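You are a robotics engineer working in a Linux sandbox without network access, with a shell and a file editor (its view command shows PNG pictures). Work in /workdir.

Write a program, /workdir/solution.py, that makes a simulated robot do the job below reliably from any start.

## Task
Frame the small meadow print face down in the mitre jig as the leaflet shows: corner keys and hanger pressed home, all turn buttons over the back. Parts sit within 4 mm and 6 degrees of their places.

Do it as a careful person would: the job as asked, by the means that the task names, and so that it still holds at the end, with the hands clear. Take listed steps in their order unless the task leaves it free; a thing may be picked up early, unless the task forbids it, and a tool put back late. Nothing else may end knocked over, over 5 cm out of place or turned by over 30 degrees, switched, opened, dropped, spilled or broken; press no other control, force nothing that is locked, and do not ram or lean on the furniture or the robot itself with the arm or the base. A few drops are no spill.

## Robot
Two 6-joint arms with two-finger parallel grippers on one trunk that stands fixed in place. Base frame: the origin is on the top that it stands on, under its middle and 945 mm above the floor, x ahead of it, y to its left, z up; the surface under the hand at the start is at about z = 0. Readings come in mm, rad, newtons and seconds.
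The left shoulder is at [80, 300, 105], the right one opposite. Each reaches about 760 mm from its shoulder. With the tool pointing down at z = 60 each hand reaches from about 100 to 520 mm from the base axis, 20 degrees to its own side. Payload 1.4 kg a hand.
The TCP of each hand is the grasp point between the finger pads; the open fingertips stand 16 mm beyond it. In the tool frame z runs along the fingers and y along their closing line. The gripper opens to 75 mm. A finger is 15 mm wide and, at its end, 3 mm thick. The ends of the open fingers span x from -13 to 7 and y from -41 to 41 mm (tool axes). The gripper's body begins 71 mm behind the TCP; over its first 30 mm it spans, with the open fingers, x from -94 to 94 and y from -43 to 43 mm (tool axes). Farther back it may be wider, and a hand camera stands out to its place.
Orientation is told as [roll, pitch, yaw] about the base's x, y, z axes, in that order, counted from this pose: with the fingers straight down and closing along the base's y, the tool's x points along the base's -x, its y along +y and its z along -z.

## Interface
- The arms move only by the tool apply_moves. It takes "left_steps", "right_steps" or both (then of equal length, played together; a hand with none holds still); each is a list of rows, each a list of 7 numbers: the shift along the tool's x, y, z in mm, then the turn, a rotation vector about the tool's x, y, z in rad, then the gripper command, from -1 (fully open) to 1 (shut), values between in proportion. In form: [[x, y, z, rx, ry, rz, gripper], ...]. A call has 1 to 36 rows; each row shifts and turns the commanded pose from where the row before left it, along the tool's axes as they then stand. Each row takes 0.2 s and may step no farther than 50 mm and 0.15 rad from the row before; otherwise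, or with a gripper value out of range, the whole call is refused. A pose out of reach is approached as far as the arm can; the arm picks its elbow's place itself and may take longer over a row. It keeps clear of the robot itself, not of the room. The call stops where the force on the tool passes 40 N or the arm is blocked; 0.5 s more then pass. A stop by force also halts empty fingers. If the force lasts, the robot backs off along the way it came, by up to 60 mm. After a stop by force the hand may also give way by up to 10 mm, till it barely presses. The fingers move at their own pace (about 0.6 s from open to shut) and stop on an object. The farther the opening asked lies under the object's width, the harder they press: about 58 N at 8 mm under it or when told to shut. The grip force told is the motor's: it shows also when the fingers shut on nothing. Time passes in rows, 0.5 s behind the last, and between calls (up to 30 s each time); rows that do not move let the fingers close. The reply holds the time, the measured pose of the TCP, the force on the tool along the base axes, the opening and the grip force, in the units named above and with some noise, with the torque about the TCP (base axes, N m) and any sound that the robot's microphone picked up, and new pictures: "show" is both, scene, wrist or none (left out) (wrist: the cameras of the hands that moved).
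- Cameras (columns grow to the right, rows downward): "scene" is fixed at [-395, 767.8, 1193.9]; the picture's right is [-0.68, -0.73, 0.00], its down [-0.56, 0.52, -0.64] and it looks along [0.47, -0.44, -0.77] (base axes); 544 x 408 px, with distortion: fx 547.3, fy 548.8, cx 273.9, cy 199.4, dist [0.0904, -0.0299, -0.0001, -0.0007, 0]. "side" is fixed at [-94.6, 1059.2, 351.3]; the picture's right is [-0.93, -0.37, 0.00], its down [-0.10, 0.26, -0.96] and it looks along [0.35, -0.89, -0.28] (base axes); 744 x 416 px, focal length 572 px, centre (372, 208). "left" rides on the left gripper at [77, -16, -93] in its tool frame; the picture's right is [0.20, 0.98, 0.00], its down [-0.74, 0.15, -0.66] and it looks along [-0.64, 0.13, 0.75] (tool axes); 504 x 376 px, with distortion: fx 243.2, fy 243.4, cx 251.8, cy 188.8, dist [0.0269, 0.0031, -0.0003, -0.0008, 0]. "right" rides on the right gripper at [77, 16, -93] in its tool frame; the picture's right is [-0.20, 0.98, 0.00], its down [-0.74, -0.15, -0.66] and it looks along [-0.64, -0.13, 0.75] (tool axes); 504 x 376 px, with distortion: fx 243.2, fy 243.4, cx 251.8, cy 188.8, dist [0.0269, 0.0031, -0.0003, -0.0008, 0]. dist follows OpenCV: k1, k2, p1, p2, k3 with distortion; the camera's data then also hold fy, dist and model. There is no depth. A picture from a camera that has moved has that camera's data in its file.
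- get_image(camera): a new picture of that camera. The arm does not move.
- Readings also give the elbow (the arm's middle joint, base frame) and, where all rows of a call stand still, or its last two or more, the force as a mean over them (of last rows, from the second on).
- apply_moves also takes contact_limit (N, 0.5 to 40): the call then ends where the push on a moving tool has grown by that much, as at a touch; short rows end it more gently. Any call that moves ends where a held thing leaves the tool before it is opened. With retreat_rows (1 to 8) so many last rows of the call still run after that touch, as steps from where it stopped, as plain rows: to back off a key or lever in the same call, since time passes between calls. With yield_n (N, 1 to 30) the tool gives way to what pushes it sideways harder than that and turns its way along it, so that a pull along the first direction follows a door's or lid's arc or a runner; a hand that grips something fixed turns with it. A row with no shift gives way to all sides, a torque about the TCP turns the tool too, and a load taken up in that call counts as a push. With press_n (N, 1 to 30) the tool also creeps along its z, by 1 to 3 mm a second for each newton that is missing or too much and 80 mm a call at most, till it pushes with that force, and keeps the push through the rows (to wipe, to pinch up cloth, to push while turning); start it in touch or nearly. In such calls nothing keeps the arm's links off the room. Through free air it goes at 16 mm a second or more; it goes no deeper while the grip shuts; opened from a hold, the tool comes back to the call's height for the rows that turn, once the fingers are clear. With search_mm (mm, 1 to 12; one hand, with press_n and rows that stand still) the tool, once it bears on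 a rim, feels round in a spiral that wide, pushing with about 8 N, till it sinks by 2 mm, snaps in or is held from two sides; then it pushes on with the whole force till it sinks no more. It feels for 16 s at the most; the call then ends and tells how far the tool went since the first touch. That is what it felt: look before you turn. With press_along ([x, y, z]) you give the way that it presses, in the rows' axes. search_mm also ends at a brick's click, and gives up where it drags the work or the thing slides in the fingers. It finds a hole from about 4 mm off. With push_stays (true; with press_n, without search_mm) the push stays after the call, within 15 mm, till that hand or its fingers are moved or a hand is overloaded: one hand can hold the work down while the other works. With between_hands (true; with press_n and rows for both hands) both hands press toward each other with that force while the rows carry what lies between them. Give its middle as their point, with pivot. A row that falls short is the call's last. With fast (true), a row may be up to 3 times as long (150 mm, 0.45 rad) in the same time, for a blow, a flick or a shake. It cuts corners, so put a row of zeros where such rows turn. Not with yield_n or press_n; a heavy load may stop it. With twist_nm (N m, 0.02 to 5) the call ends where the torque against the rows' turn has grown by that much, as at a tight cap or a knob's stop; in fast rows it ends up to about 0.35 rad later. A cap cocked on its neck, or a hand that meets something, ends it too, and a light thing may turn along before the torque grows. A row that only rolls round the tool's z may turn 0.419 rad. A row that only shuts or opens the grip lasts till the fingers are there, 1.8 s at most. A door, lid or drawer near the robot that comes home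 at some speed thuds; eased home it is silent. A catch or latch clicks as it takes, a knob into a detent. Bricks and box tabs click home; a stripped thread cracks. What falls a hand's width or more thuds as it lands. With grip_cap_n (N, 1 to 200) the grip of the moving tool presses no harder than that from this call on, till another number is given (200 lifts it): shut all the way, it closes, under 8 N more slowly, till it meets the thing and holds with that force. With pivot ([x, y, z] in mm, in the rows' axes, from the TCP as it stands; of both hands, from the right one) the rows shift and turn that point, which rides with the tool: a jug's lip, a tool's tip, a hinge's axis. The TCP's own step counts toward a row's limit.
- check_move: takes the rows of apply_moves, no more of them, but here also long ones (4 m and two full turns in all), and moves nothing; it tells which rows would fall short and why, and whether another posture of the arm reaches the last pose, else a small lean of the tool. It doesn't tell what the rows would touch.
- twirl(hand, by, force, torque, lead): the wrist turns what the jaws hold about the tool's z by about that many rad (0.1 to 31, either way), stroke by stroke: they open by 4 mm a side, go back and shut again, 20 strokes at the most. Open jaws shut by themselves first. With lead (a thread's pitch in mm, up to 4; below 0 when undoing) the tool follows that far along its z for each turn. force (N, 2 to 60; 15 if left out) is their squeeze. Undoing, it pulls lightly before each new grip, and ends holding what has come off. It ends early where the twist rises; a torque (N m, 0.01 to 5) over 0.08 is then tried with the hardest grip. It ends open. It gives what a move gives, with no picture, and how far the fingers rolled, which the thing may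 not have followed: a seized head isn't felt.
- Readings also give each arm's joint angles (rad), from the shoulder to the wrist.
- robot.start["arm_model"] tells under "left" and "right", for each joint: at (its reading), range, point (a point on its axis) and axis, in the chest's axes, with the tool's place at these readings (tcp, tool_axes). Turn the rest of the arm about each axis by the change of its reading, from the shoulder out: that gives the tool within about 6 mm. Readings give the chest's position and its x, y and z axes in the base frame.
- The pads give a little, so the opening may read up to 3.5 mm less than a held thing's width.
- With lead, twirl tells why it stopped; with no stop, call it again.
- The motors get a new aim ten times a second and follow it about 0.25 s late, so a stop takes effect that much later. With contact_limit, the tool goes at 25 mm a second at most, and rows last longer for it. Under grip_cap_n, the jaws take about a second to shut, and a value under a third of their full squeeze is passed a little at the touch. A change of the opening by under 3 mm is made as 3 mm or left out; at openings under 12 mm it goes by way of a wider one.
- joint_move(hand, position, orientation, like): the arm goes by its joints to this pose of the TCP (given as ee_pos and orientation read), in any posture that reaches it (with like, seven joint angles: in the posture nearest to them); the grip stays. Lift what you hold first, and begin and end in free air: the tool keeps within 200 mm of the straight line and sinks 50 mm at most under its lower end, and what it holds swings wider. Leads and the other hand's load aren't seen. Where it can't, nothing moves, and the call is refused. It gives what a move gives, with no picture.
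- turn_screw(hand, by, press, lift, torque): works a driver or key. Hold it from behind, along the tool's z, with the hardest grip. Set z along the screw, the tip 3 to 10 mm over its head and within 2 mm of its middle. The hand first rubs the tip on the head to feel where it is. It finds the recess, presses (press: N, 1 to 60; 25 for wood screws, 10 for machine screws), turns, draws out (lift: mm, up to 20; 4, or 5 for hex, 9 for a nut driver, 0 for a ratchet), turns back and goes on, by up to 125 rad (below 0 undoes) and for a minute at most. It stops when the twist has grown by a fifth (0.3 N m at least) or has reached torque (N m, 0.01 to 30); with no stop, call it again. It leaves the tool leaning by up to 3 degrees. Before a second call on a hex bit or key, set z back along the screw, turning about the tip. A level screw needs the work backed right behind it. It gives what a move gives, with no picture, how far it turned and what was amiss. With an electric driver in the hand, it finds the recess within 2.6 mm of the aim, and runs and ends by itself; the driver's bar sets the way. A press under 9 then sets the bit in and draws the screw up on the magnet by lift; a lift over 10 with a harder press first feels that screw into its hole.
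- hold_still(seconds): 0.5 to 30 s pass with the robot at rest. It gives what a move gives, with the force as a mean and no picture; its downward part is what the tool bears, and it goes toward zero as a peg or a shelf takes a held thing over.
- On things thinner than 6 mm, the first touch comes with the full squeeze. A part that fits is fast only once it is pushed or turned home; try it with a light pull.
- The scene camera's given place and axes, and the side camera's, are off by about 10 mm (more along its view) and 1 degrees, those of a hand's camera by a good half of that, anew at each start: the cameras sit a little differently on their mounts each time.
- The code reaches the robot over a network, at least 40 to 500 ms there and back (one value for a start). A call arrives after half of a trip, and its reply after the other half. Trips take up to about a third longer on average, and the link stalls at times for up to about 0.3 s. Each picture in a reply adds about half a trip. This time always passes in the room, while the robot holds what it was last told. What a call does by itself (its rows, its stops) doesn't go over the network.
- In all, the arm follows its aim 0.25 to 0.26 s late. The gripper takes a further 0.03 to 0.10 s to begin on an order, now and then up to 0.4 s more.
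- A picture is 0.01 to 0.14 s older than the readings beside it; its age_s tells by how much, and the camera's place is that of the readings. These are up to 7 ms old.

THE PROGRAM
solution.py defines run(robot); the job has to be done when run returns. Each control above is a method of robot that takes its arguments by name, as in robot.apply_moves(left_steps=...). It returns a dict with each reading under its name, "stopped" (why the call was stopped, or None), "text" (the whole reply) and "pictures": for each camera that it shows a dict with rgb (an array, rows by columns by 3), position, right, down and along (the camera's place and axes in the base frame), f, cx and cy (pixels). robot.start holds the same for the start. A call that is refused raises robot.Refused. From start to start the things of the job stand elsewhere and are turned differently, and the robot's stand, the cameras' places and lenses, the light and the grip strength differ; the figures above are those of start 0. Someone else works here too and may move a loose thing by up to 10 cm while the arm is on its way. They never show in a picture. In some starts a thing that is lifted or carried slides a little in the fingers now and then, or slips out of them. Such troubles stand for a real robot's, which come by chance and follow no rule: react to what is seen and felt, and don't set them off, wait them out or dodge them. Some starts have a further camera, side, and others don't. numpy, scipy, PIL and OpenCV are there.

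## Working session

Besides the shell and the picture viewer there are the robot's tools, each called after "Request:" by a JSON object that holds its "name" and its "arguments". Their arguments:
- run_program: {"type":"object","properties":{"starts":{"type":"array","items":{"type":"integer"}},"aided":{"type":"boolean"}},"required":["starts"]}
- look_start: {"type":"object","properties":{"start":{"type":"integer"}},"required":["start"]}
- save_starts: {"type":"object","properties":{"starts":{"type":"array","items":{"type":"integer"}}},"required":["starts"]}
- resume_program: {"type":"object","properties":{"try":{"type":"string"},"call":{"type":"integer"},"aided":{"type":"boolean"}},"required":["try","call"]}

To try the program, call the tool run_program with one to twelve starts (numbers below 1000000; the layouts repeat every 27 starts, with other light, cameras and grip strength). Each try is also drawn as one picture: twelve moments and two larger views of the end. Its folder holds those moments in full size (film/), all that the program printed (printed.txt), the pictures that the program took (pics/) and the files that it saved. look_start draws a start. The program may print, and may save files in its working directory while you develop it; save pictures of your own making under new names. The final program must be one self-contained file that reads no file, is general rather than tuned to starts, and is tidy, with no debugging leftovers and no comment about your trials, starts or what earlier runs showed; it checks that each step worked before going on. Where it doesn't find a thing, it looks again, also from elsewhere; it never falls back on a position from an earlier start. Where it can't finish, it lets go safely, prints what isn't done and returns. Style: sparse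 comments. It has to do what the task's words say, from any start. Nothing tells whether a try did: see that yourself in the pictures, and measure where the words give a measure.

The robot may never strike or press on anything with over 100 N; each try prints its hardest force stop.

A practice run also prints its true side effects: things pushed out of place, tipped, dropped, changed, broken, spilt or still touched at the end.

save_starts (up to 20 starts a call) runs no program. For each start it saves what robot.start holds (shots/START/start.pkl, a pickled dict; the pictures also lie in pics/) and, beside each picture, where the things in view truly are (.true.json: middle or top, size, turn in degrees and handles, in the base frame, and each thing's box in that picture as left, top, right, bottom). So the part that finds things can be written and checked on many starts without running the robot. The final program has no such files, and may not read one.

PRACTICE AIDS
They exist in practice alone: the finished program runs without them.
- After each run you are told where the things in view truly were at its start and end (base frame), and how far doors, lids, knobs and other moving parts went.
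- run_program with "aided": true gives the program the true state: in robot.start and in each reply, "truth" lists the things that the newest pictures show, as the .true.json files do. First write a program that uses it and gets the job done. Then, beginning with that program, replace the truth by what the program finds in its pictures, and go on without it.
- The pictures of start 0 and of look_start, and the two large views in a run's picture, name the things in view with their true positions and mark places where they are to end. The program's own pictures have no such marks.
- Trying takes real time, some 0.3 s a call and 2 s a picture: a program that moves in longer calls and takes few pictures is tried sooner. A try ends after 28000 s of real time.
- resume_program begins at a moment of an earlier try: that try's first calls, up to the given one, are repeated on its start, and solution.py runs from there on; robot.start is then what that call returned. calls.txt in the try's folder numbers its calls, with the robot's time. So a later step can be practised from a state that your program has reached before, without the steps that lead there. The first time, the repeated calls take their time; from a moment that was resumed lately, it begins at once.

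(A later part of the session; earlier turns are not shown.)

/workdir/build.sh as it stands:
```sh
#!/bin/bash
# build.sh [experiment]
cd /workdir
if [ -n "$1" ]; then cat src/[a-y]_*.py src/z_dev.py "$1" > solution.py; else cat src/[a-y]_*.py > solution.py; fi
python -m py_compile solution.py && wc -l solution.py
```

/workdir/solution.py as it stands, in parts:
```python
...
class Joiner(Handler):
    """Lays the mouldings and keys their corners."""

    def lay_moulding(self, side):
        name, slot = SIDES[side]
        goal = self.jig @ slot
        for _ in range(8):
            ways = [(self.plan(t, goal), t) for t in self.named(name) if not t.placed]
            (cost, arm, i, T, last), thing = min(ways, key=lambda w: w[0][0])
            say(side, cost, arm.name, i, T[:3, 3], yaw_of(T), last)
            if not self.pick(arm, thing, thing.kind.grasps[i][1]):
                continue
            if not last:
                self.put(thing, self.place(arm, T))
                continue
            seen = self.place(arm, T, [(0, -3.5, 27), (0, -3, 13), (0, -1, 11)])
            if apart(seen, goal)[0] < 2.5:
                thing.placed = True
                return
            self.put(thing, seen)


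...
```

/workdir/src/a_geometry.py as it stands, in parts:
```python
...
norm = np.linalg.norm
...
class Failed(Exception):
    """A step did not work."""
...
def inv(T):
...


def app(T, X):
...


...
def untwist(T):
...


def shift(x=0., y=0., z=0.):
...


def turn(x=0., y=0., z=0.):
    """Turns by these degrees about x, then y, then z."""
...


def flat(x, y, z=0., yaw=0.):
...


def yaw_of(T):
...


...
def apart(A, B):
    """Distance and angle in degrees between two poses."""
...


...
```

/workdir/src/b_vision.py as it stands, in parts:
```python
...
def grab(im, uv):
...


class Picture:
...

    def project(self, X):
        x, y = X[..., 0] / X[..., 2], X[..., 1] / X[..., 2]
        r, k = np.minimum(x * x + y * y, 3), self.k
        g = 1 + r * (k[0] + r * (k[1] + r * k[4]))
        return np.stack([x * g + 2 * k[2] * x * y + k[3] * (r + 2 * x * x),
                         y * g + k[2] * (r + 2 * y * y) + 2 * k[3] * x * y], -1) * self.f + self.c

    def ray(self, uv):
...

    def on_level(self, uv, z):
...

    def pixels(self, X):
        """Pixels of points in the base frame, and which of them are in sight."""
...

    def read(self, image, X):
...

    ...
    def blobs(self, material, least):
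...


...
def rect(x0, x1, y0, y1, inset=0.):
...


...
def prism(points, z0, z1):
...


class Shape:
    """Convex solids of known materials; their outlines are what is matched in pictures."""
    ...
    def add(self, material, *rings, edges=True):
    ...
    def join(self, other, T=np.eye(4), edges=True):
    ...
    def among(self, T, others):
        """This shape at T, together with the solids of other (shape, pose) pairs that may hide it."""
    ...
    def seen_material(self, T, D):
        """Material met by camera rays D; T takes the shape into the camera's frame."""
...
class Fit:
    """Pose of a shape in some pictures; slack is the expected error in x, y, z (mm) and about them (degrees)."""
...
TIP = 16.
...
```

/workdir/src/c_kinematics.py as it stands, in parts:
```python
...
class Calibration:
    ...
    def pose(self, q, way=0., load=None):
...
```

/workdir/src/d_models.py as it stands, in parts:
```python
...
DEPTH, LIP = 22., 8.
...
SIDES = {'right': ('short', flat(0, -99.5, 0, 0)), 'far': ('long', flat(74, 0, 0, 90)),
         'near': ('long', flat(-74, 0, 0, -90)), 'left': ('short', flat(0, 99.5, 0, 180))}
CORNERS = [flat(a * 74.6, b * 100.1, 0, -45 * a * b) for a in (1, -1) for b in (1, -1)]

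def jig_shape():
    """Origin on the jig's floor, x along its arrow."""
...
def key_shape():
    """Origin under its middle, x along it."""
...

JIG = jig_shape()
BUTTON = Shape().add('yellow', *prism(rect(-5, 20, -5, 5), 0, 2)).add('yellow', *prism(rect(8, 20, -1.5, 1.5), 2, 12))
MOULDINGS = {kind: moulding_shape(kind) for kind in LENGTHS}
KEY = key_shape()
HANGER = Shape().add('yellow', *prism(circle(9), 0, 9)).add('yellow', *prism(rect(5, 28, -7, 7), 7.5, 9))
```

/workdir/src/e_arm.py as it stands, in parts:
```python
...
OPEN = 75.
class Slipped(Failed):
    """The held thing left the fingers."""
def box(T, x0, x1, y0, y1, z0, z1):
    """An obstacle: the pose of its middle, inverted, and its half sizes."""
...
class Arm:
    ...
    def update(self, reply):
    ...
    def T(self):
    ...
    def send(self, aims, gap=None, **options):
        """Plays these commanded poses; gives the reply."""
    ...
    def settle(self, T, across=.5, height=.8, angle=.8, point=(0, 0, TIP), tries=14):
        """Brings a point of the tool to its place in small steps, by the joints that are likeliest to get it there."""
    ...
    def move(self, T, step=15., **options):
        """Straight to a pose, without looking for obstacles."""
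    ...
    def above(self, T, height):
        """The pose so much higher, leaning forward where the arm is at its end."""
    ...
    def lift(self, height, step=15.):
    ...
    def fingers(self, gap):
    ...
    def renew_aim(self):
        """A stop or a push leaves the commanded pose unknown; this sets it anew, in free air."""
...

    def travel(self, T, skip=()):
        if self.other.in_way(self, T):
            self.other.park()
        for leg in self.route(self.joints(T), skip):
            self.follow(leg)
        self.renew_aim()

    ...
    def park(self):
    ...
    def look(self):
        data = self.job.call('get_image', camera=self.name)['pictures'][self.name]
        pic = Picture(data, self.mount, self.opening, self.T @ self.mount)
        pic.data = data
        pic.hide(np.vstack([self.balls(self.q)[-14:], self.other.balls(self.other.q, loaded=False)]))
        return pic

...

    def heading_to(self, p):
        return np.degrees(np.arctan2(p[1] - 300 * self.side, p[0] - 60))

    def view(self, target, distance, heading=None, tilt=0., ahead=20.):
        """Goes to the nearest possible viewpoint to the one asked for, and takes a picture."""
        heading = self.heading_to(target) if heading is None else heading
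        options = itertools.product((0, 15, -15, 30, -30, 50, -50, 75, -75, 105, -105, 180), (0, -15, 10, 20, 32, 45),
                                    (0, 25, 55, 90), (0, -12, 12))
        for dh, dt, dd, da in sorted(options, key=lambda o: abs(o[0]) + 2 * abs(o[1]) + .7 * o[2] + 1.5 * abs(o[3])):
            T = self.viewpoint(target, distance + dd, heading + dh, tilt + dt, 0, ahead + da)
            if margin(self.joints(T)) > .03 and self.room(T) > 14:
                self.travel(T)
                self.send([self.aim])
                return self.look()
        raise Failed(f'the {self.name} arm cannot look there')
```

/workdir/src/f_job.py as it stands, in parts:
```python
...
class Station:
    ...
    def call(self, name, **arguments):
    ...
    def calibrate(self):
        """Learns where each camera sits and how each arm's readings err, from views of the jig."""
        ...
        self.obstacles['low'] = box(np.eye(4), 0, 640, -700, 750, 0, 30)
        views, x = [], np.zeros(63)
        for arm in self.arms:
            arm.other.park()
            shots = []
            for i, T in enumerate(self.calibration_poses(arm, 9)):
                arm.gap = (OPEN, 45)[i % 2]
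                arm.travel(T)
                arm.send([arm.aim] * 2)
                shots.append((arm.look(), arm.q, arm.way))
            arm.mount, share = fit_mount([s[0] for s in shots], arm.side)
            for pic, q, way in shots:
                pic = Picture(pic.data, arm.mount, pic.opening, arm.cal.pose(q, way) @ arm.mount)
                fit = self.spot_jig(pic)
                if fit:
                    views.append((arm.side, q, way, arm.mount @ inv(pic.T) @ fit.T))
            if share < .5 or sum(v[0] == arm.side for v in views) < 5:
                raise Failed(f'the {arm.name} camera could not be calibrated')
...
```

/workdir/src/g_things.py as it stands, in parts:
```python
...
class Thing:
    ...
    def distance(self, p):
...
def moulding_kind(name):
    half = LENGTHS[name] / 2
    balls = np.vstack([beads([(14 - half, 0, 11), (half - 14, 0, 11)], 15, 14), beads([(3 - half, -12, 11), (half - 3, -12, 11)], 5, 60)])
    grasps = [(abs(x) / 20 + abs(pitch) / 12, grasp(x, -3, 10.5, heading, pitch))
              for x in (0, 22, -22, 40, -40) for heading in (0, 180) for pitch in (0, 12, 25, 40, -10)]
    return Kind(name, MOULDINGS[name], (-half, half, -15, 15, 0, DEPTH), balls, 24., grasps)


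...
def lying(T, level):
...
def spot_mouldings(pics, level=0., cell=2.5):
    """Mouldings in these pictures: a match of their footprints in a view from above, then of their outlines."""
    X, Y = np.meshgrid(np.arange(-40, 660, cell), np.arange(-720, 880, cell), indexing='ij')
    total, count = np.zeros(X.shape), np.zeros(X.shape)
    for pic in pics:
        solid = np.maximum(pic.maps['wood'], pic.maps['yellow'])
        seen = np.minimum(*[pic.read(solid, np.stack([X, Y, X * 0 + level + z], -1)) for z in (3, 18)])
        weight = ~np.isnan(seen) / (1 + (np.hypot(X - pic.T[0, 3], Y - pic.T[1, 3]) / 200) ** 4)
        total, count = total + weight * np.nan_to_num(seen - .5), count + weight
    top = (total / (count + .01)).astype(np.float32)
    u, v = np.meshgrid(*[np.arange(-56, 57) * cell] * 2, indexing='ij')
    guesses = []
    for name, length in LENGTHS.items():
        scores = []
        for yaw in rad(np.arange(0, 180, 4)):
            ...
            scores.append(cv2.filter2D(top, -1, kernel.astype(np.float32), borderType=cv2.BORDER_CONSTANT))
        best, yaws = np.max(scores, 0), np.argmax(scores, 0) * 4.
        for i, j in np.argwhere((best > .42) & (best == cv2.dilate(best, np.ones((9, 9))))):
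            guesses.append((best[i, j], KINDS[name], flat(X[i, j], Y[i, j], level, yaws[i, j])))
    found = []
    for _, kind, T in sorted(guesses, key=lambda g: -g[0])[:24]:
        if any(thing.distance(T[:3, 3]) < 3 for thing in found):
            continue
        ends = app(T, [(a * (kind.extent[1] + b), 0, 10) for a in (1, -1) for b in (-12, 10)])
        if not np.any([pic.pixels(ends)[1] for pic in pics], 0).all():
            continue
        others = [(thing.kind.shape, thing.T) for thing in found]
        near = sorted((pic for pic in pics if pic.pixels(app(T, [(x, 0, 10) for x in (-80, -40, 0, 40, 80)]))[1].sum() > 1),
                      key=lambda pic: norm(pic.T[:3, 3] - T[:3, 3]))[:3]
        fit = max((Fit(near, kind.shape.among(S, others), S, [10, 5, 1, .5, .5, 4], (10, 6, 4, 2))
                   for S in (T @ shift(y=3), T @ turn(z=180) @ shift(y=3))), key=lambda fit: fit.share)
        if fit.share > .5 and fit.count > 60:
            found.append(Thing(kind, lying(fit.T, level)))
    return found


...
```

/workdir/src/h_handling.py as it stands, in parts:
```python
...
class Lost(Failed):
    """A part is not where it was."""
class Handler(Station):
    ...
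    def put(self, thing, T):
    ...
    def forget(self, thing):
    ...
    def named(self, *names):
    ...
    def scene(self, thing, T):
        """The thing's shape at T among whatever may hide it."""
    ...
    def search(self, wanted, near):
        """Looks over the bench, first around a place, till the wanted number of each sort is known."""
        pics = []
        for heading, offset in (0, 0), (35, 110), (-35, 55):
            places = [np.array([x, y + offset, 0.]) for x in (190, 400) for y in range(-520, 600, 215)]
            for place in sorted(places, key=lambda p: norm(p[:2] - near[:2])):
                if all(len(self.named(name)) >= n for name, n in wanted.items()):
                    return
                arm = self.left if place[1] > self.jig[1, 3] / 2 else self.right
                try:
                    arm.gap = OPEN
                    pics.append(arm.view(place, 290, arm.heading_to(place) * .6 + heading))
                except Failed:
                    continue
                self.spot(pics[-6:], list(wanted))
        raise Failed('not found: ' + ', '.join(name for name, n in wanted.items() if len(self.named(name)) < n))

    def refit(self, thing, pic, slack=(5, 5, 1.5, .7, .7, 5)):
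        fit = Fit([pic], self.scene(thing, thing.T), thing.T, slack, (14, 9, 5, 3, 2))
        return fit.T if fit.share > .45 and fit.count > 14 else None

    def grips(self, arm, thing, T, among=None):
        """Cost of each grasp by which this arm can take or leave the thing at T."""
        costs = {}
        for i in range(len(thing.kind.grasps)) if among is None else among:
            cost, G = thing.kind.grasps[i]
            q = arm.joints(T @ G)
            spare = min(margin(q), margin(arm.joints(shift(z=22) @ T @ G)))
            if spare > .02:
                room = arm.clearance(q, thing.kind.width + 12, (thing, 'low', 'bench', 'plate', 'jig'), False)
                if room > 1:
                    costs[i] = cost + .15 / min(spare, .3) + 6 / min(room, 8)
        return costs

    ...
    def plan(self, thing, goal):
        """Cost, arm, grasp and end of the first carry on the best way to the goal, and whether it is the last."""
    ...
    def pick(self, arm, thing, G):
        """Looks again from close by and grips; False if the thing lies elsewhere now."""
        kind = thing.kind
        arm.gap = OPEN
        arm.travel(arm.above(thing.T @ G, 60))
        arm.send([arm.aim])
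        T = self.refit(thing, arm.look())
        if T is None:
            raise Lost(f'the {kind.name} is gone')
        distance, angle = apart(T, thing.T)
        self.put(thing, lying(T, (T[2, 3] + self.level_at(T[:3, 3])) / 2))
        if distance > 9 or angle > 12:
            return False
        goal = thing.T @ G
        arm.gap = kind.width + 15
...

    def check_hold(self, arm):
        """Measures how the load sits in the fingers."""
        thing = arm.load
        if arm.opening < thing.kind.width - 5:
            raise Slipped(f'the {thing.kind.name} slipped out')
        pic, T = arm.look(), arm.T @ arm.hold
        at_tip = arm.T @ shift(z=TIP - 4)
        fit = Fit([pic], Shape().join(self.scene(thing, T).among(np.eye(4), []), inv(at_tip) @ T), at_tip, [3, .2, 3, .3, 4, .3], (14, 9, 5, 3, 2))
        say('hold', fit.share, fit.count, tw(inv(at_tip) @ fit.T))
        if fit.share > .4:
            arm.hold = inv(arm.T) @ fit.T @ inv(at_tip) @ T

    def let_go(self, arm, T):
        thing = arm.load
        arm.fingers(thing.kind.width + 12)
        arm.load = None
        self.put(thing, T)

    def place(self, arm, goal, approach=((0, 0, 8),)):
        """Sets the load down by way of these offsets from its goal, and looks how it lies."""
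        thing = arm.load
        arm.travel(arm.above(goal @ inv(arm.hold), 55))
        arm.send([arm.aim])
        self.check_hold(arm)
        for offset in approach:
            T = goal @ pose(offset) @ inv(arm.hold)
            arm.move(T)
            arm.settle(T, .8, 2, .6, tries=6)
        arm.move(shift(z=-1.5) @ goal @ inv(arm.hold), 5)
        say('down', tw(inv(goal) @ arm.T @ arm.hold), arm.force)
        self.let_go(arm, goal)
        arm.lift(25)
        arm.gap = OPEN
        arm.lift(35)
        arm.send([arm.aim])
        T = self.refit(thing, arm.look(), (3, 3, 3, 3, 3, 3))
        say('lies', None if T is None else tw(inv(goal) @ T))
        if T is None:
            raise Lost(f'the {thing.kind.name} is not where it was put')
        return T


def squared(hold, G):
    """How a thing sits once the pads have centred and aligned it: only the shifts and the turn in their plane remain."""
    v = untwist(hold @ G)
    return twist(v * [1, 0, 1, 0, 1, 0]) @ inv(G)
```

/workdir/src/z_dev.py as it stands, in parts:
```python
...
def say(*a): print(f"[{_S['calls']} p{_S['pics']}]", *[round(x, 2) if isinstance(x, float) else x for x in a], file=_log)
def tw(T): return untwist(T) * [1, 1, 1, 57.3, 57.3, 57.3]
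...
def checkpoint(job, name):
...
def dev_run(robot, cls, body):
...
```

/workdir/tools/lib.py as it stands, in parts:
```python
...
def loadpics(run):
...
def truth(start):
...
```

View /workdir/tmp/a.png

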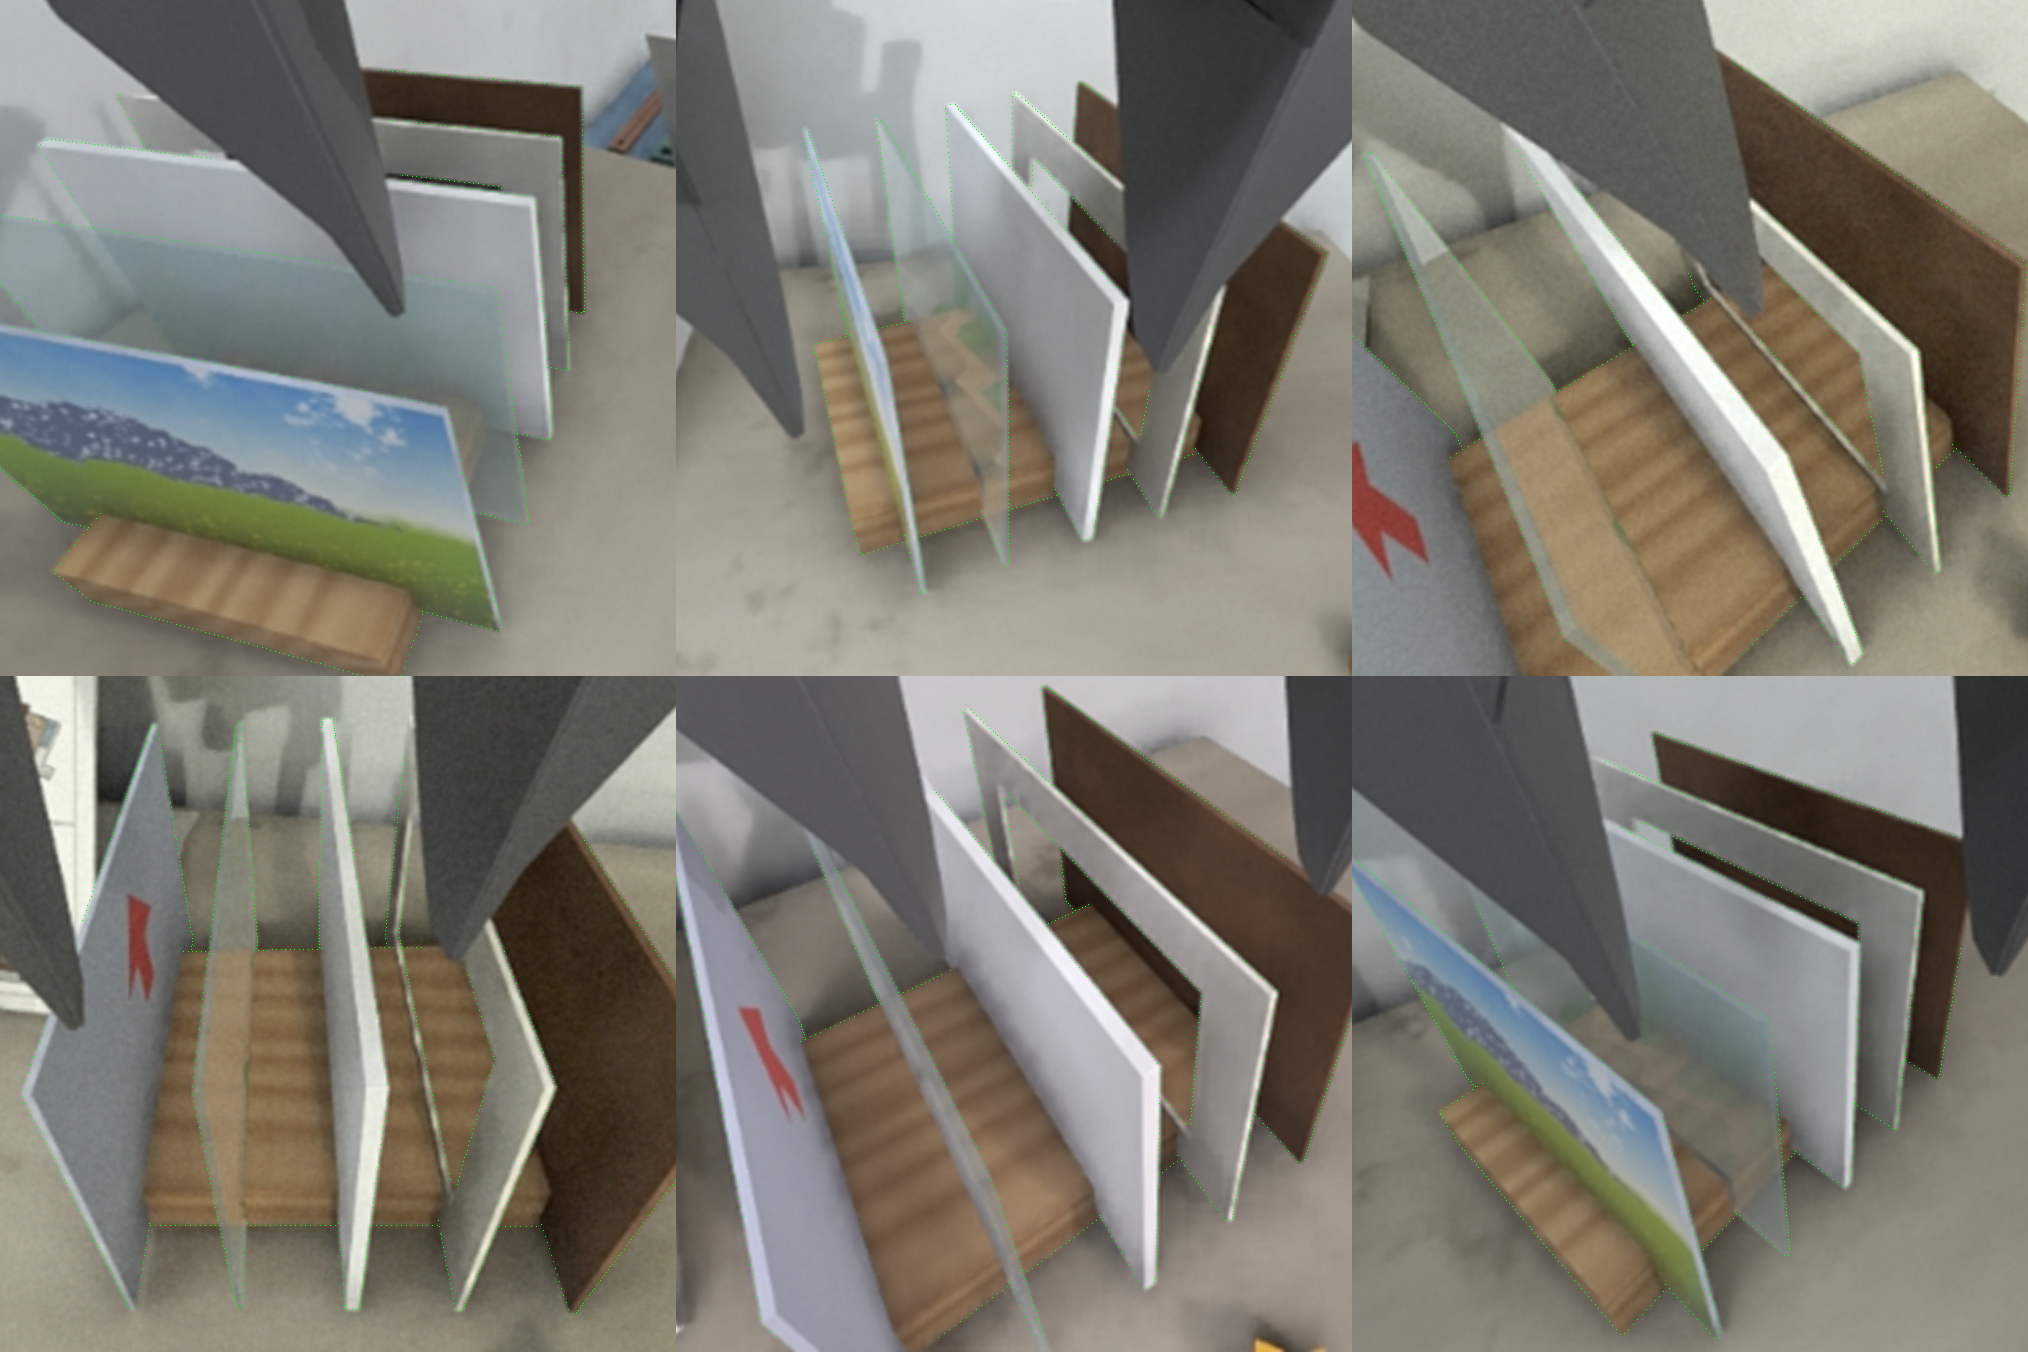

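```bash
cd /workdir; python - <<'E'
s=open('src/d_models.py').read()
s=s.replace('''JIG = jig_shape()''','''def sheet_shape(name):
    """Origin in the middle of its face, x towards its top, z through it to its back."""
    w, h = SHEET
    parts = [(-w, w, -h, h)] if name != 'mount' else [(-w, w, 66, h), (-w, w, -h, -66), (41.3, w, -66, 66), (-w, -41.3, -66, 66)]
    shape = Shape()
    for part in parts:
        shape.add(name, *prism(rect(*part), 0, THICKNESS[name]))
    return shape


def in_rack(name):
    return pose((0, RACK_SLOTS[name] + THICKNESS[name] / 2, 6 + SHEET[0]), np.array([[0., -1, 0], [0, 0, -1], [1, 0, 0]]))


JIG = jig_shape()''')
s=s.replace('''CORNERS = [''','''SHEET = 63.5, 89.
THICKNESS = {'glazing': 2., 'mount': 2., 'print': 2., 'foam': 5., 'back': 3.}
RACK_SLOTS = {'print': 72.9, 'glazing': 36.9, 'foam': -.5, 'mount': -35.5, 'back': -71.8}
CORNERS = [''')
s=s.replace('''KEY = key_shape()''','''KEY = key_shape()
KEY_SLOT = Shape()
for end in 10.2, -10.2:
    KEY_SLOT.add('slot', *prism([(0, -3.4), (end, -5.75), (end, 5.75), (0, 3.4)], DEPTH, DEPTH + .1))
HOLDER = Shape().add('holder', *prism(rect(-60, 60, -94.5, 94.5), 0, 26))
SHEETS = {name: sheet_shape(name) for name in THICKNESS}''')
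open('src/d_models.py','w').write(s)

s=open('src/g_things.py').read()
s=s.replace('''        ends = app(T, [(a * (kind.extent[1] + b), 0, 10) for a in (1, -1) for b in (-12, 10)])
        if not np.any([pic.pixels(ends)[1] for pic in pics], 0).all():
            continue
''','')
s=s.replace('''        if fit.share > .5 and fit.count > 60:
''','''        beyond = app(fit.T, [[(a * (kind.extent[1] + 6), -6, z) for z in (2, 11, 20)] for a in (1, -1)])
        if fit.share > .5 and fit.count > 60 and np.any([pic.read('solid', beyond) < .2 for pic in near], (0, 2)).all():
''')
s=s.replace("        solid = np.maximum(pic.maps['wood'], pic.maps['yellow'])\n","").replace("pic.read(solid,","pic.read('solid',")
s=s.rstrip('\n')+'''


def rack_shape(names):
    shape = Shape().join(HOLDER)
    for name in set(names) - {'glazing'}:
        shape.join(SHEETS[name], in_rack(name))
    return shape


def spot_rack(pic, names, guesses):
    """Fit of the rack with these sheets in it, from the best match of its brown parts near some guessed places."""
    shape, best = rack_shape(names), None
    for guess in guesses:
        middle, r = pic.pixels(np.array([[*guess[:2], 50.]]))[0][0], int(190 * pic.f[0] / norm(pic.T[:3, 3] - guess))
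        uv = (middle + np.stack(np.meshgrid(*[np.arange(-r, r, max(3, r // 22))] * 2), -1)).reshape(-1, 2)
        uv = uv[(uv >= 0).all(1) & (uv < pic.size).all(1)]
        uv = uv[grab(pic.hidden, uv) < .5] if len(uv) else uv
        if len(uv) < 200:
            continue
        D, brown = pic.ray(uv), grab(pic.maps['solid'], uv)

        def score(v):
            seen = shape.seen_material(inv(pic.T) @ flat(v[0], v[1], 0, v[2]), D)
            return (brown - .45)[np.isin(seen, ('holder', 'back'))].sum() - .2 * brown[seen != 'none'][~np.isin(seen[seen != 'none'], ('holder', 'back'))].sum()

        starts = [np.array([guess[0] + x, guess[1] + y, yaw]) for x in (-50, 0, 50) for y in range(-90, 91, 18) for yaw in (-30, -15, 0, 15, 30)]
        for v in sorted(starts, key=score)[-4:]:
            for step in 16, 8, 8, 4, 4, 2:
                v = max((v + np.array(d) * [1.5, .7, .5] * step for d in itertools.product((0, -1, 1), repeat=3)), key=score)
            fit = Fit([pic], shape, flat(v[0], v[1], 0, v[2]), [6, 6, 2, .4, .4, 3], (9, 6, 4, 3, 2))
            best = fit if best is None or fit.count * fit.share > best.count * best.share else best
    return best if best and best.share > .55 and best.count > 150 else None


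'''
open('src/g_things.py','w').write(s)
s=open('src/b_vision.py').read()
s=s.replace('''        }

    def project''','''        }
        self.maps['solid'] = self.maps['wood'] + yellow

    def project''')
open('src/b_vision.py','w').write(s)
E
cat > tmp/t.py <<'E'
exec(open('tools/lib.py').read())
def guesses(pic):
    G=[pic.on_level(b.mean(0),35) for b in pic.blobs('solid',350)]; out=[]
    for g in G:
        if 250<g[0]<640 and g[1]<0 and all(norm(g-o)>110 for o in out): out.append(g)
    return out
for run,st,idx in (('010_start1',1,(51,29,40)),('010_start10',10,(37,47,27)),('010_start19',19,(51,29,40)),('008_start4',4,(30,29,33,31)),('008_start1',1,(28,29,30,31,33))):
    P=loadpics(run); f=[x for x in truth(st) if x['name'].startswith('foam')][0]; T0=flat(*f['centre'][:2],0,f['yaw'])
    for i in idx:
        t=time.time(); p=P[i]; G=guesses(p); fit=spot_rack(p,THICKNESS,G)
        print(st,i,len(G),fit and ((untwist(inv(T0)@fit.T)*[1,1,1,57,57,57]).round(1),round(fit.share,2),fit.count),round(time.time()-t,1))
E
python tmp/t.py
```

```text
1 51 3 None 3.8
1 29 3 (array([ 1.1, -0.3,  0.1, -0.2, -0.1, -0.6]), 0.9, 344) 5.2
1 40 4 (array([ 1.2, -0.4,  0.2, -0.2, -0.1, -0.7]), 0.87, 356) 6.0
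10 37 3 (array([ 1.9,  0.5, -0.2, -0.1,  0.6,  0.3]), 0.71, 283) 4.2
10 47 3 (array([ 2. , -1.4, -0.8, -0.7,  0.5,  0.1]), np.float64(0.69), 358) 4.3
10 27 2 (array([ 2.4, -1. , -0.5, -1.3,  0. , -0.4]), 0.72, 317) 2.7
19 51 2 None 2.8
19 29 3 (array([ 1. ,  0.4,  0.2, -0.2, -0.1, -0.1]), 0.93, 372) 4.6
19 40 3 (array([ 1.1, -1. , -0.8, -0.4,  0.5, -0.1]), 0.76, 392) 5.1
4 30 4 (array([ 2.2,  0.1,  0.1, -0.2, -0.3, -0.1]), 0.93, 487) 5.7
4 29 4 None 8.1
4 33 4 (array([ 4.1, -1.9,  0.3, -0. , -0.1, -0.1]), 0.91, 209) 6.6
4 31 1 (array([ 2. , -1.2,  1.9, -0.4, -0. , -0.1]), 0.86, 223) 1.4
1 28 3 None 3.5
1 29 3 None 5.1
1 30 4 (array([ 1. ,  0.8,  0.1, -0.1, -0.3, -0.4]), np.float64(0.78), 388) 6.8
1 31 3 (array([ 1.6,  1.6,  0.2, -0.1,  0. , -0.5]), 0.94, 287) 6.1
1 33 2 None 2.3
```

```bash
cd /workdir; python - <<'E'
s=open('src/g_things.py').read()
s=s.replace("abs(x) / 20 + abs(pitch) / 12,","abs(x) / 20 + (pitch / 14) ** 2,")
s=s.replace('''def spot_rack(pic, names, guesses):
    """Fit of the rack with these sheets in it, from the best match of its brown parts near some guessed places."""
    shape, best = rack_shape(names), None
    for guess in guesses:
''','''def spot_rack(pic, names):
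    """Fit of the rack with these sheets in it, from the best match of its brown parts."""
    shape, best, guesses = rack_shape(names), None, []
    for blob in sorted(pic.blobs('solid', 350), key=len, reverse=True):
        guess = pic.on_level(blob.mean(0), 35)
        if 200 < guess[0] < 640 and all(norm(guess - other) > 110 for other in guesses):
            guesses.append(guess)
    for guess in guesses[:2]:
''')
s=s.replace('''            return (brown - .45)[np.isin(seen, ('holder', 'back'))].sum() - .2 * brown[seen != 'none'][~np.isin(seen[seen != 'none'], ('holder', 'back'))].sum()
''','''            return np.where((seen == 'holder') | (seen == 'back'), brown - .45, -.2 * brown * (seen != 'none')).sum()
''').replace("for v in sorted(starts, key=score)[-4:]:","for v in sorted(starts, key=score)[-3:]:")
open('src/g_things.py','w').write(s)

s=open('src/e_arm.py').read()
s=s.replace('''    def travel(self, T, skip=()):
''','''    def travel(self, T, skip=()):
        if apart(self.T, T)[0] > 90:
            self.fix = np.eye(4)
''')
s=s.replace('''        data = self.job.call('get_image', camera=self.name)['pictures'][self.name]
''','''        self.send([self.aim])
        data = self.job.call('get_image', camera=self.name)['pictures'][self.name]
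''').replace("                self.send([self.aim])\n                return self.look()","                return self.look()")
s=s.replace('''    def heading_to(self, p):''','''    def press(self, force, rows=8, **options):
        """Pushes straight down with this force."""
        options.update(press_n=force, press_along=(-self.read[2, :3]).tolist())
        reply = self.send([self.aim] * rows, **options)
        self.aim, self.aim_known = self.read, False
        return reply

    def heading_to(self, p):''')
open('src/e_arm.py','w').write(s)
s=open('src/f_job.py').read()
s=s.replace("                arm.send([arm.aim] * 2)\n","")
open('src/f_job.py','w').write(s)

s=open('src/h_handling.py').read()
s=s.replace("        arm.send([arm.aim])\n","")
s=s.replace("for x in (190, 400) for y in range(-520, 600, 215)]","for x in (160, 350) for y in range(-520, 600, 200)]").replace("arm.view(place, 290,","arm.view(place, 320,")
a=s.index("    def refit(self"); b=s.index("    def grips(self")
s=s[:a]+'''    def look(self, arm):
        """A picture; if the jig is in it, it corrects the arm's idea of where it is."""
        pic = arm.look()
        if norm(arm.T[:2, 3] - self.jig[:2, 3]) < 190:
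            for holder in self.arms:
                if holder.load:
                    holder.load.T = holder.T @ holder.hold
            others = [(t.kind.shape, t.T) for t in self.things if t.distance(self.jig[:3, 3]) < 170]
            fit = Fit([pic], JIG.among(self.jig, others), self.jig, [.7, .7, .5, .1, .1, .12], (5, 3, 2, 2))
            say('anchor', fit.share, fit.count, tw(inv(self.jig) @ fit.T))
            if fit.share > .6 and fit.count > 50:
                arm.fix = self.jig @ inv(fit.T) @ arm.fix
                pic.T = arm.T @ arm.mount
        return pic

    def refit(self, thing, pic, slack=(5, 5, 1.2, .5, .5, 5)):
        shape = self.scene(thing, thing.T)
        fit = max((Fit([pic], shape, thing.T @ shift(x), slack, (12, 8, 5, 3, 2)) for x in (0, -9, 9)), key=lambda fit: fit.share)
        say('refit', fit.share, fit.count, tw(inv(thing.T) @ fit.T))
        return fit.T if fit.share > .55 and fit.count > 14 else None

'''+s[b:]
s=s.replace("self.refit(thing, arm.look()","self.refit(thing, self.look(arm)")
a=s.index("    def check_hold(self"); b=s.index("def squared(")
s=s[:a]+'''    def check_hold(self, arm):
        """Measures how the load sits in the fingers; gives the picture."""
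        thing = arm.load
        if arm.opening < thing.kind.width - 5:
            raise Slipped(f'the {thing.kind.name} slipped out')
        pic = self.look(arm)
        pads = arm.T @ shift(z=TIP - 4)
        T = arm.T @ arm.hold
        shape = Shape().join(thing.kind.shape, inv(pads) @ T)
        fit = Fit([pic], shape, pads, [1, .2, .8, .2, .7, .2], (5, 3, 2, 2))
        if fit.share < .8:
            fit = max([fit] + [Fit([pic], shape, pads @ shift(x) @ turn(y=a), [5, .2, 4, .2, 8, .2], (20, 14, 9, 5, 3, 2))
                               for x in (0, -8, 8) for a in (0, -12, 12)], key=lambda fit: fit.share)
        say('hold', fit.share, fit.count, tw(inv(pads) @ fit.T))
        if fit.share > .5:
            arm.hold = inv(arm.T) @ fit.T @ inv(pads) @ T
        return pic

    def let_go(self, arm, T):
        thing = arm.load
        arm.fingers(thing.kind.width + 11)
        arm.load = None
        self.put(thing, T)

    def bear(self, arm, T, across=None, **tolerances):
        """Takes the load straight to this pose, closely if a tolerance is given; gives its offset from it."""
        arm.move(T @ inv(arm.hold), 8)
        if across:
            arm.settle(T @ inv(arm.hold), across, point=arm.hold[:3, 3], **tolerances)
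        error = inv(T) @ arm.T @ arm.hold
        say('bear', tw(error), arm.force)
        return error[:3, 3]

    def stand_back(self, arm, thing):
        """Rises from a thing that was let go, and looks how it lies."""
        arm.lift(25)
        arm.gap = OPEN
        arm.lift(35)
        T = self.refit(thing, self.look(arm), (3, 3, 3, 2, 2, 3))
        if T is None:
            raise Lost(f'the {thing.kind.name} is not where it was put')
        self.put(thing, T)

    def set_down(self, arm, goal):
        thing = arm.load
        self.bear(arm, shift(z=7) @ goal, 1.5, height=3, angle=1.5, tries=3)
        self.bear(arm, shift(z=-1.5) @ goal)
        self.let_go(arm, lying(arm.T @ arm.hold, goal[2, 3]))
        arm.lift(40)

    def bring(self, name, count, goal, fit_in):
        """Carries one of so many parts of a sort over its goal, where fit_in sets it in and tells whether that worked."""
        near = goal[:3, 3]
        for _ in range(10):
            self.search({name: count}, near)
            ways = [(self.plan(thing, goal), thing) for thing in self.named(name) if not thing.placed]
            (cost, arm, i, T, last), thing = min(ways, key=lambda way: way[0][0])
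            if arm is None:
                raise Failed(f'no way was found to carry the {name}')
            say('plan', name, thing.T[:3, 3], cost, arm.name, i, T[:3, 3], yaw_of(T), last)
            try:
                if self.pick(arm, thing, thing.kind.grasps[i][1]):
                    arm.travel(arm.above(T @ inv(arm.hold), 45))
                    pic = self.check_hold(arm)
                    if not last:
                        self.set_down(arm, T)
                    elif fit_in(arm, T, pic):
                        thing.placed = True
                        return thing
            except (Lost, Slipped) as trouble:
                say('TROUBLE', trouble)
                near = (thing.T if isinstance(trouble, Lost) else arm.T)[:3, 3]
                arm.load = None
                self.forget(thing)
        raise Failed(f'the {name} could not be fitted')


'''+s[b:]
open('src/h_handling.py','w').write(s)
E
cat > src/i_frame.py <<'E'
# ---------------------------------------------------------------- the frame

class Joiner(Handler):
    """Lays the mouldings and keys their corners."""

    def find_rack(self, names):
        arm = self.right
        for y, heading in (-350, 0), (-250, 15), (-450, -10), (-350, 25), (-350, -25), (-150, 0), (-550, 0):
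            arm.gap = OPEN
            fit = spot_rack(arm.view(np.array([420., self.jig[1, 3] + y, 40]), 340, heading, 15, 15), names)
            if fit:
                self.set_rack(lying(fit.T, 0))
                return
        raise Failed('the sheets were not found')

    def set_rack(self, T):
        self.rack = T
        self.obstacles.pop('unseen', None)
        self.obstacles['holder'] = box(T, -60, 60, -95, 95, 0, 26)
        self.obstacles['sheets'] = box(T, -90, 90, -82, 78, 0, 134)

    def lay_moulding(self, arm, goal, pic):
        thing = arm.load
        for offset, across in ((0, -6, 28), 1.5), ((0, -6, 15), None), ((0, -.8, 14), .7), ((0, -.3, -4), None):
            self.bear(arm, goal @ pose(offset), across, height=2, angle=.6, tries=6)
        self.let_go(arm, goal)
        self.stand_back(arm, thing)
        ends = [(x, 0, 0) for x in thing.kind.extent[:2]]
        return (abs(app(inv(goal) @ thing.T, ends) - ends) < [2, 1.8, 2.5]).all()

    def press_key(self, arm, goal, pic):
        thing = arm.load
        corner = goal @ shift(z=-8)
        slot = Fit([pic], KEY_SLOT.among(corner, [(KEY, arm.T @ arm.hold)]), corner, [1, 1, .2, 0, 0, 1], (5, 3, 2, 2))
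        say('slot', slot.share, slot.count, tw(inv(corner) @ slot.T))
        if slot.share > .5:
            goal = lying(slot.T, goal[2, 3])
        self.bear(arm, goal @ shift(z=17), .4, height=1, angle=1)
        self.bear(arm, goal @ shift(z=12))
        self.bear(arm, goal @ shift(z=4))
        self.let_go(arm, arm.T @ arm.hold)
        self.stand_back(arm, thing)
        say('key in', tw(inv(goal) @ thing.T))
        T = arm.T
        top = app(thing.T, (0, 0, 16))
        tool = goal @ inv(arm.hold)
        tool = pose(top + [0, 0, 4], tool[:3, :3]) @ shift(z=-TIP)
        arm.gap = 0
        arm.move(shift(z=10) @ tool)
        arm.move(tool)
        arm.settle(tool, 1, 2, 2)
        reply = arm.press(26, 10)
        say('pressed', app(inv(goal) @ arm.T, (0, 0, TIP)), tw(inv(tool) @ arm.T), arm.force, reply['text'][:0])
        arm.lift(30)
        say('lifted', app(inv(goal) @ arm.T, (0, 0, TIP)), tw(inv(tool) @ arm.T), arm.force)
        arm.renew_aim()
        self.put(thing, goal)
        self.stand_back(arm, thing)
        say('key home', tw(inv(goal) @ thing.T))
        return True

    def build_frame(self):
        self.search({'short': 2, 'long': 2}, self.jig[:3, 3] + [0, 330, 0])
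        for side, (name, slot) in SIDES.items():
            self.bring(name, 2, self.jig @ slot, self.lay_moulding)
            checkpoint(self, side)
        self.find_rack(THICKNESS)
        self.search({'key': 4, 'hanger': 1}, self.jig[:3, 3] + [-40, -300, 0])
        checkpoint(self, 'small')
        for corner in CORNERS:
            self.bring('key', 4, self.jig @ corner @ shift(z=8), self.press_key)
            checkpoint(self, 'key')


E
cat > dev/x3.py <<'E'
def body(job):
    if job.reply['time'] == 0:
        job.calibrate(); say('jig', job.jig[:3, 3]); checkpoint(job, 'calibrated')
    job.build_frame()
    for a in job.arms: a.park()
def run(robot): dev_run(robot, Joiner, body)
E
./build.sh dev/x3.py
```

```text
1496 solution.py
```

Request:
{"name": "run_program", "arguments": {"starts": [1,10,19], "aided": true}}

```text
start 1: the program ran to its end; ended at 319 s after 208 calls; force stops 0; side effects: none; picture: runs/011_start1/film.png
truly, at the start (base frame, mm): long walnut moulding middle [264.0, 86.0, 11.0], turned 8.0 degrees; short walnut moulding middle [497.0, 304.0, 11.0], turned 8.0 degrees; long walnut moulding middle [309.0, 456.0, 11.0], turned 13.0 degrees; short walnut moulding middle [319.0, 229.0, 11.0], turned -5.0 degrees; acrylic glazing middle [478.0, -410.0, 70.0], turned 15.0 degrees; window mount middle [496.0, -479.0, 70.0], turned 15.0 degrees; small meadow print middle [468.0, -375.0, 70.0], turned 15.0 degrees; foam filler sheet middle [487.0, -446.0, 70.0], turned 15.0 degrees; hardboard back middle [506.0, -517.0, 70.0], turned 15.0 degrees; dovetail key middle [177.0, -503.0, 8.0], turned 178.0 degrees; dovetail key middle [217.0, -246.0, 8.0], turned 38.0 degrees; dovetail key middle [262.0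, -472.0, 8.0], turned 22.0 degrees; dovetail key middle [285.0, -312.0, 8.0], turned 165.0 degrees; press-on hanger middle [350.0, -568.0, 5.0], turned -145.0 degrees; sixth turn button middle [329.0, 230.0, 26.0], turned to 0.0 degrees (shut 0.0, open 110.0); third turn button middle [507.0, 307.0, 26.0], turned to 0.0 degrees (shut 0.0, open 110.0)
truly, at the end (base frame, mm): long walnut moulding middle [374.0, -85.0, 23.0], turned 90.0 degrees; short walnut moulding middle [497.0, 304.0, 11.0], turned 8.0 degrees; long walnut moulding middle [226.0, -83.0, 26.0], turned -90.0 degrees; short walnut moulding middle [299.0, -185.0, 23.0], turned 0.0 degrees; acrylic glazing middle [478.0, -410.0, 70.0], turned 15.0 degrees; window mount middle [496.0, -479.0, 70.0], turned 15.0 degrees; small meadow print middle [468.0, -375.0, 70.0], turned 15.0 degrees; foam filler sheet middle [487.0, -446.0, 70.0], turned 15.0 degrees; hardboard back middle [506.0, -517.0, 70.0], turned 15.0 degrees; dovetail key middle [177.0, -503.0, 8.0], turned 178.0 degrees; dovetail key middle [217.0, -246.0, 8.0], turned 38.0 degrees; dovetail key middle [262.0, -472.0, 8.0], turned 22.0 degrees; dovetail key middle [285.0, -312.0, 8.0], turned 165.0 degrees; press-on hanger middle [350.0, -568.0, 5.0], turned -145.0 degrees; fifth turn button middle [229.0, -134.0, 40.0], turned to 0.0 degrees (shut 0.0, open 110.0); fourth turn button middle [228.0, -55.0, 42.0], turned to 0.0 degrees (shut 0.0, open 110.0)
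truly, parts that move: sixth turn button turns from 0 (shut) to 110 (open) degrees: 0 at the start, 0 to 0 on the way, 0 at the end; third turn button turns from 0 (shut) to 110 (open) degrees: 0 at the start, 0 to 0 on the way, 0 at the end; fourth turn button turns from 0 (shut) to 110 (open) degrees: 0 at the start, 0 to 0 on the way, 0 at the end; first turn button turns from 0 (shut) to 110 (open) degrees: 0 at the start, 0 to 0 on the way, 0 at the end; second turn button turns from 0 (shut) to 110 (open) degrees: 0 at the start, 0 to 0 on the way, 0 at the end; fifth turn button turns from 0 (shut) to 110 (open) degrees: 0 at the start, 0 to 0 on the way, 0 at the end
line 1431, in build_frame
    self.bring(name, 2, self.jig @ slot, self.lay_moulding)
    ~~~~~~~~~~^^^^^^^^^^^^^^^^^^^^^^^^^^^^^^^^^^^^^^^^^^^^^
  File "solution.py", line 1342, in bring
    raise Failed(f'no way was found to carry the {name}')
<run_path>.Failed: no way was found to carry the long

start 10: the program ran to its end; ended at 932 s after 506 calls; force stops 0; side effects: none; picture: runs/011_start10/film.png
truly, at the start (base frame, mm): long walnut moulding middle [299.0, 358.0, 11.0], turned 2.0 degrees; short walnut moulding middle [367.0, 502.0, 11.0], turned 1.0 degrees; long walnut moulding middle [466.0, 614.0, 11.0], turned -147.0 degrees; short walnut moulding middle [386.0, 427.0, 11.0], turned 1.0 degrees; acrylic glazing middle [468.0, -203.0, 70.0], turned 0.0 degrees; window mount middle [468.0, -273.0, 70.0], turned 1.0 degrees; small meadow print middle [468.0, -167.0, 70.0], turned 0.0 degrees; foam filler sheet middle [468.0, -240.0, 70.0], turned 0.0 degrees; hardboard back middle [469.0, -314.0, 70.0], turned 1.0 degrees; dovetail key middle [132.0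, 68.0, 8.0], turned -35.0 degrees; dovetail key middle [381.0, -386.0, 8.0], turned -65.0 degrees; dovetail key middle [226.0, -284.0, 8.0], turned -92.0 degrees; second turn button middle [348.0, 362.0, 26.0], turned to 0.0 degrees (shut 0.0, open 110.0); slotted sheet holder middle [468.0, -240.0, 13.0], turned -89.0 degrees; sixth turn button middle [396.0, 430.0, 26.0], turned to 0.0 degrees (shut 0.0, open 110.0); first turn button middle [270.0, 359.0, 26.0], turned to 0.0 degrees (shut 0.0, open 110.0)
truly, at the end (base frame, mm): long walnut moulding middle [374.0, 114.0, 26.0], turned 90.0 degrees; short walnut moulding middle [367.0, 502.0, 11.0], turned 1.0 degrees; long walnut moulding middle [466.0, 614.0, 11.0], turned -147.0 degrees; short walnut moulding middle [299.0, 15.0, 23.0], turned 0.0 degrees; acrylic glazing middle [468.0, -203.0, 70.0], turned 0.0 degrees; window mount middle [468.0, -273.0, 70.0], turned 1.0 degrees; small meadow print middle [468.0, -167.0, 70.0], turned 0.0 degrees; foam filler sheet middle [468.0, -240.0, 70.0], turned 0.0 degrees; hardboard back middle [469.0, -314.0, 70.0], turned 1.0 degrees; dovetail key middle [381.0, -386.0, 8.0], turned -65.0 degrees; press-on hanger middle [363.0, -74.0, 5.0], turned 38.0 degrees; second turn button middle [371.0, 165.0, 40.0], turned to 0.0 degrees (shut 0.0, open 110.0); first turn button middle [371.0, 86.0, 42.0], turned to 0.0 degrees (shut 0.0, open 110.0); walnut frame leaflet middle [539.0, 115.0, 133.0], turned -90.0 degrees; third turn button middle [377.0, 504.0, 26.0], turned to 0.0 degrees (shut 0.0, open 110.0); slotted sheet holder middle [468.0, -240.0, 13.0], turned -89.0 degrees
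truly, parts that move: second turn button turns from 0 (shut) to 110 (open) degrees: 0 at the start, 0 to 0 on the way, 0 at the end; sixth turn button turns from 0 (shut) to 110 (open) degrees: 0 at the start, 0 to 0 on the way, 0 at the end; first turn button turns from 0 (shut) to 110 (open) degrees: 0 at the start, 0 to 0 on the way, 0 at the end; third turn button turns from 0 (shut) to 110 (open) degrees: 0 at the start, 0 to 0 on the way, 0 at the end; fifth turn button turns from 0 (shut) to 110 (open) degrees: 0 at the start, 0 to 0 on the way, 0 at the end
lution.py", line 1431, in build_frame
    self.bring(name, 2, self.jig @ slot, self.lay_moulding)
    ~~~~~~~~~~^^^^^^^^^^^^^^^^^^^^^^^^^^^^^^^^^^^^^^^^^^^^^
  File "solution.py", line 1358, in bring
    raise Failed(f'the {name} could not be fitted')
<run_path>.Failed: the long could not be fitted

start 19: the program ran to its end; ended at 327 s after 151 calls; force stops 0; side effects: none; picture: runs/011_start19/film.png
truly, at the start (base frame, mm): long walnut moulding middle [274.0, 126.0, 11.0], turned -17.0 degrees; short walnut moulding middle [240.0, 286.0, 11.0], turned -1.0 degrees; long walnut moulding middle [308.0, 374.0, 11.0], turned 1.0 degrees; short walnut moulding middle [490.0, 252.0, 11.0], turned -165.0 degrees; acrylic glazing middle [418.0, -399.0, 70.0], turned 12.0 degrees; window mount middle [433.0, -470.0, 70.0], turned 12.0 degrees; small meadow print middle [411.0, -364.0, 70.0], turned 12.0 degrees; foam filler sheet middle [426.0, -436.0, 70.0], turned 12.0 degrees; hardboard back middle [442.0, -508.0, 70.0], turned 12.0 degrees; dovetail key middle [229.0, -345.0, 8.0], turned 21.0 degrees; dovetail key middle [176.0, -461.0, 8.0], turned -96.0 degrees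; dovetail key middle [316.0, -515.0, 8.0], turned -2.0 degrees; dovetail key middle [149.0, -122.0, 8.0], turned -5.0 degrees; press-on hanger middle [196.0, -503.0, 5.0], turned -79.0 degrees; fifth turn button middle [357.0, 377.0, 26.0], turned to 0.0 degrees (shut 0.0, open 110.0); sixth turn button middle [480.0, 248.0, 26.0], turned to 0.0 degrees (shut 0.0, open 110.0)
truly, at the end (base frame, mm): long walnut moulding middle [274.0, 126.0, 11.0], turned -17.0 degrees; short walnut moulding middle [240.0, 286.0, 11.0], turned -1.0 degrees; long walnut moulding middle [308.0, 374.0, 11.0], turned 1.0 degrees; short walnut moulding middle [490.0, 252.0, 11.0], turned -165.0 degrees; acrylic glazing middle [418.0, -399.0, 70.0], turned 12.0 degrees; window mount middle [433.0, -470.0, 70.0], turned 12.0 degrees; small meadow print middle [411.0, -364.0, 70.0], turned 12.0 degrees; foam filler sheet middle [426.0, -436.0, 70.0], turned 12.0 degrees; hardboard back middle [442.0, -508.0, 70.0], turned 12.0 degrees; dovetail key middle [229.0, -345.0, 8.0], turned 21.0 degrees; dovetail key middle [176.0, -461.0, 8.0], turned -96.0 degrees; dovetail key middle [316.0, -515.0, 8.0], turned -2.0 degrees; dovetail key middle [149.0, -122.0, 8.0], turned -5.0 degrees; press-on hanger middle [196.0, -503.0, 5.0], turned -79.0 degrees; wave print middle [293.0, 585.0, 21.0], turned -90.0 degrees; fourth turn button middle [278.0, 376.0, 26.0], turned to 0.0 degrees (shut 0.0, open 110.0)
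truly, parts that move: fifth turn button turns from 0 (shut) to 110 (open) degrees: 0 at the start, 0 to 0 on the way, 0 at the end; sixth turn button turns from 0 (shut) to 110 (open) degrees: 0 at the start, 0 to 0 on the way, 0 at the end; fourth turn button turns from 0 (shut) to 110 (open) degrees: 0 at the start, 0 to 0 on the way, 0 at the end; third turn button turns from 0 (shut) to 110 (open) degrees: 0 at the start, 0 to 0 on the way, 0 at the end; first turn button turns from 0 (shut) to 110 (open) degrees: 0 at the start, 0 to 0 on the way, 0 at the end; second turn button turns from 0 (shut) to 110 (open) degrees: 0 at the start, 0 to 0 on the way, 0 at the end
ong': 2}, self.jig[:3, 3] + [0, 330, 0])
    ~~~~~~~~~~~^^^^^^^^^^^^^^^^^^^^^^^^^^^^^^^^^^^^^^^^^^^^^^^^^^^^^^^^
  File "solution.py", line 1189, in search
    raise Failed('not found: ' + ', '.join(name for name, n in wanted.items() if len(self.named(name)) < n))
<run_path>.Failed: not found: long
```

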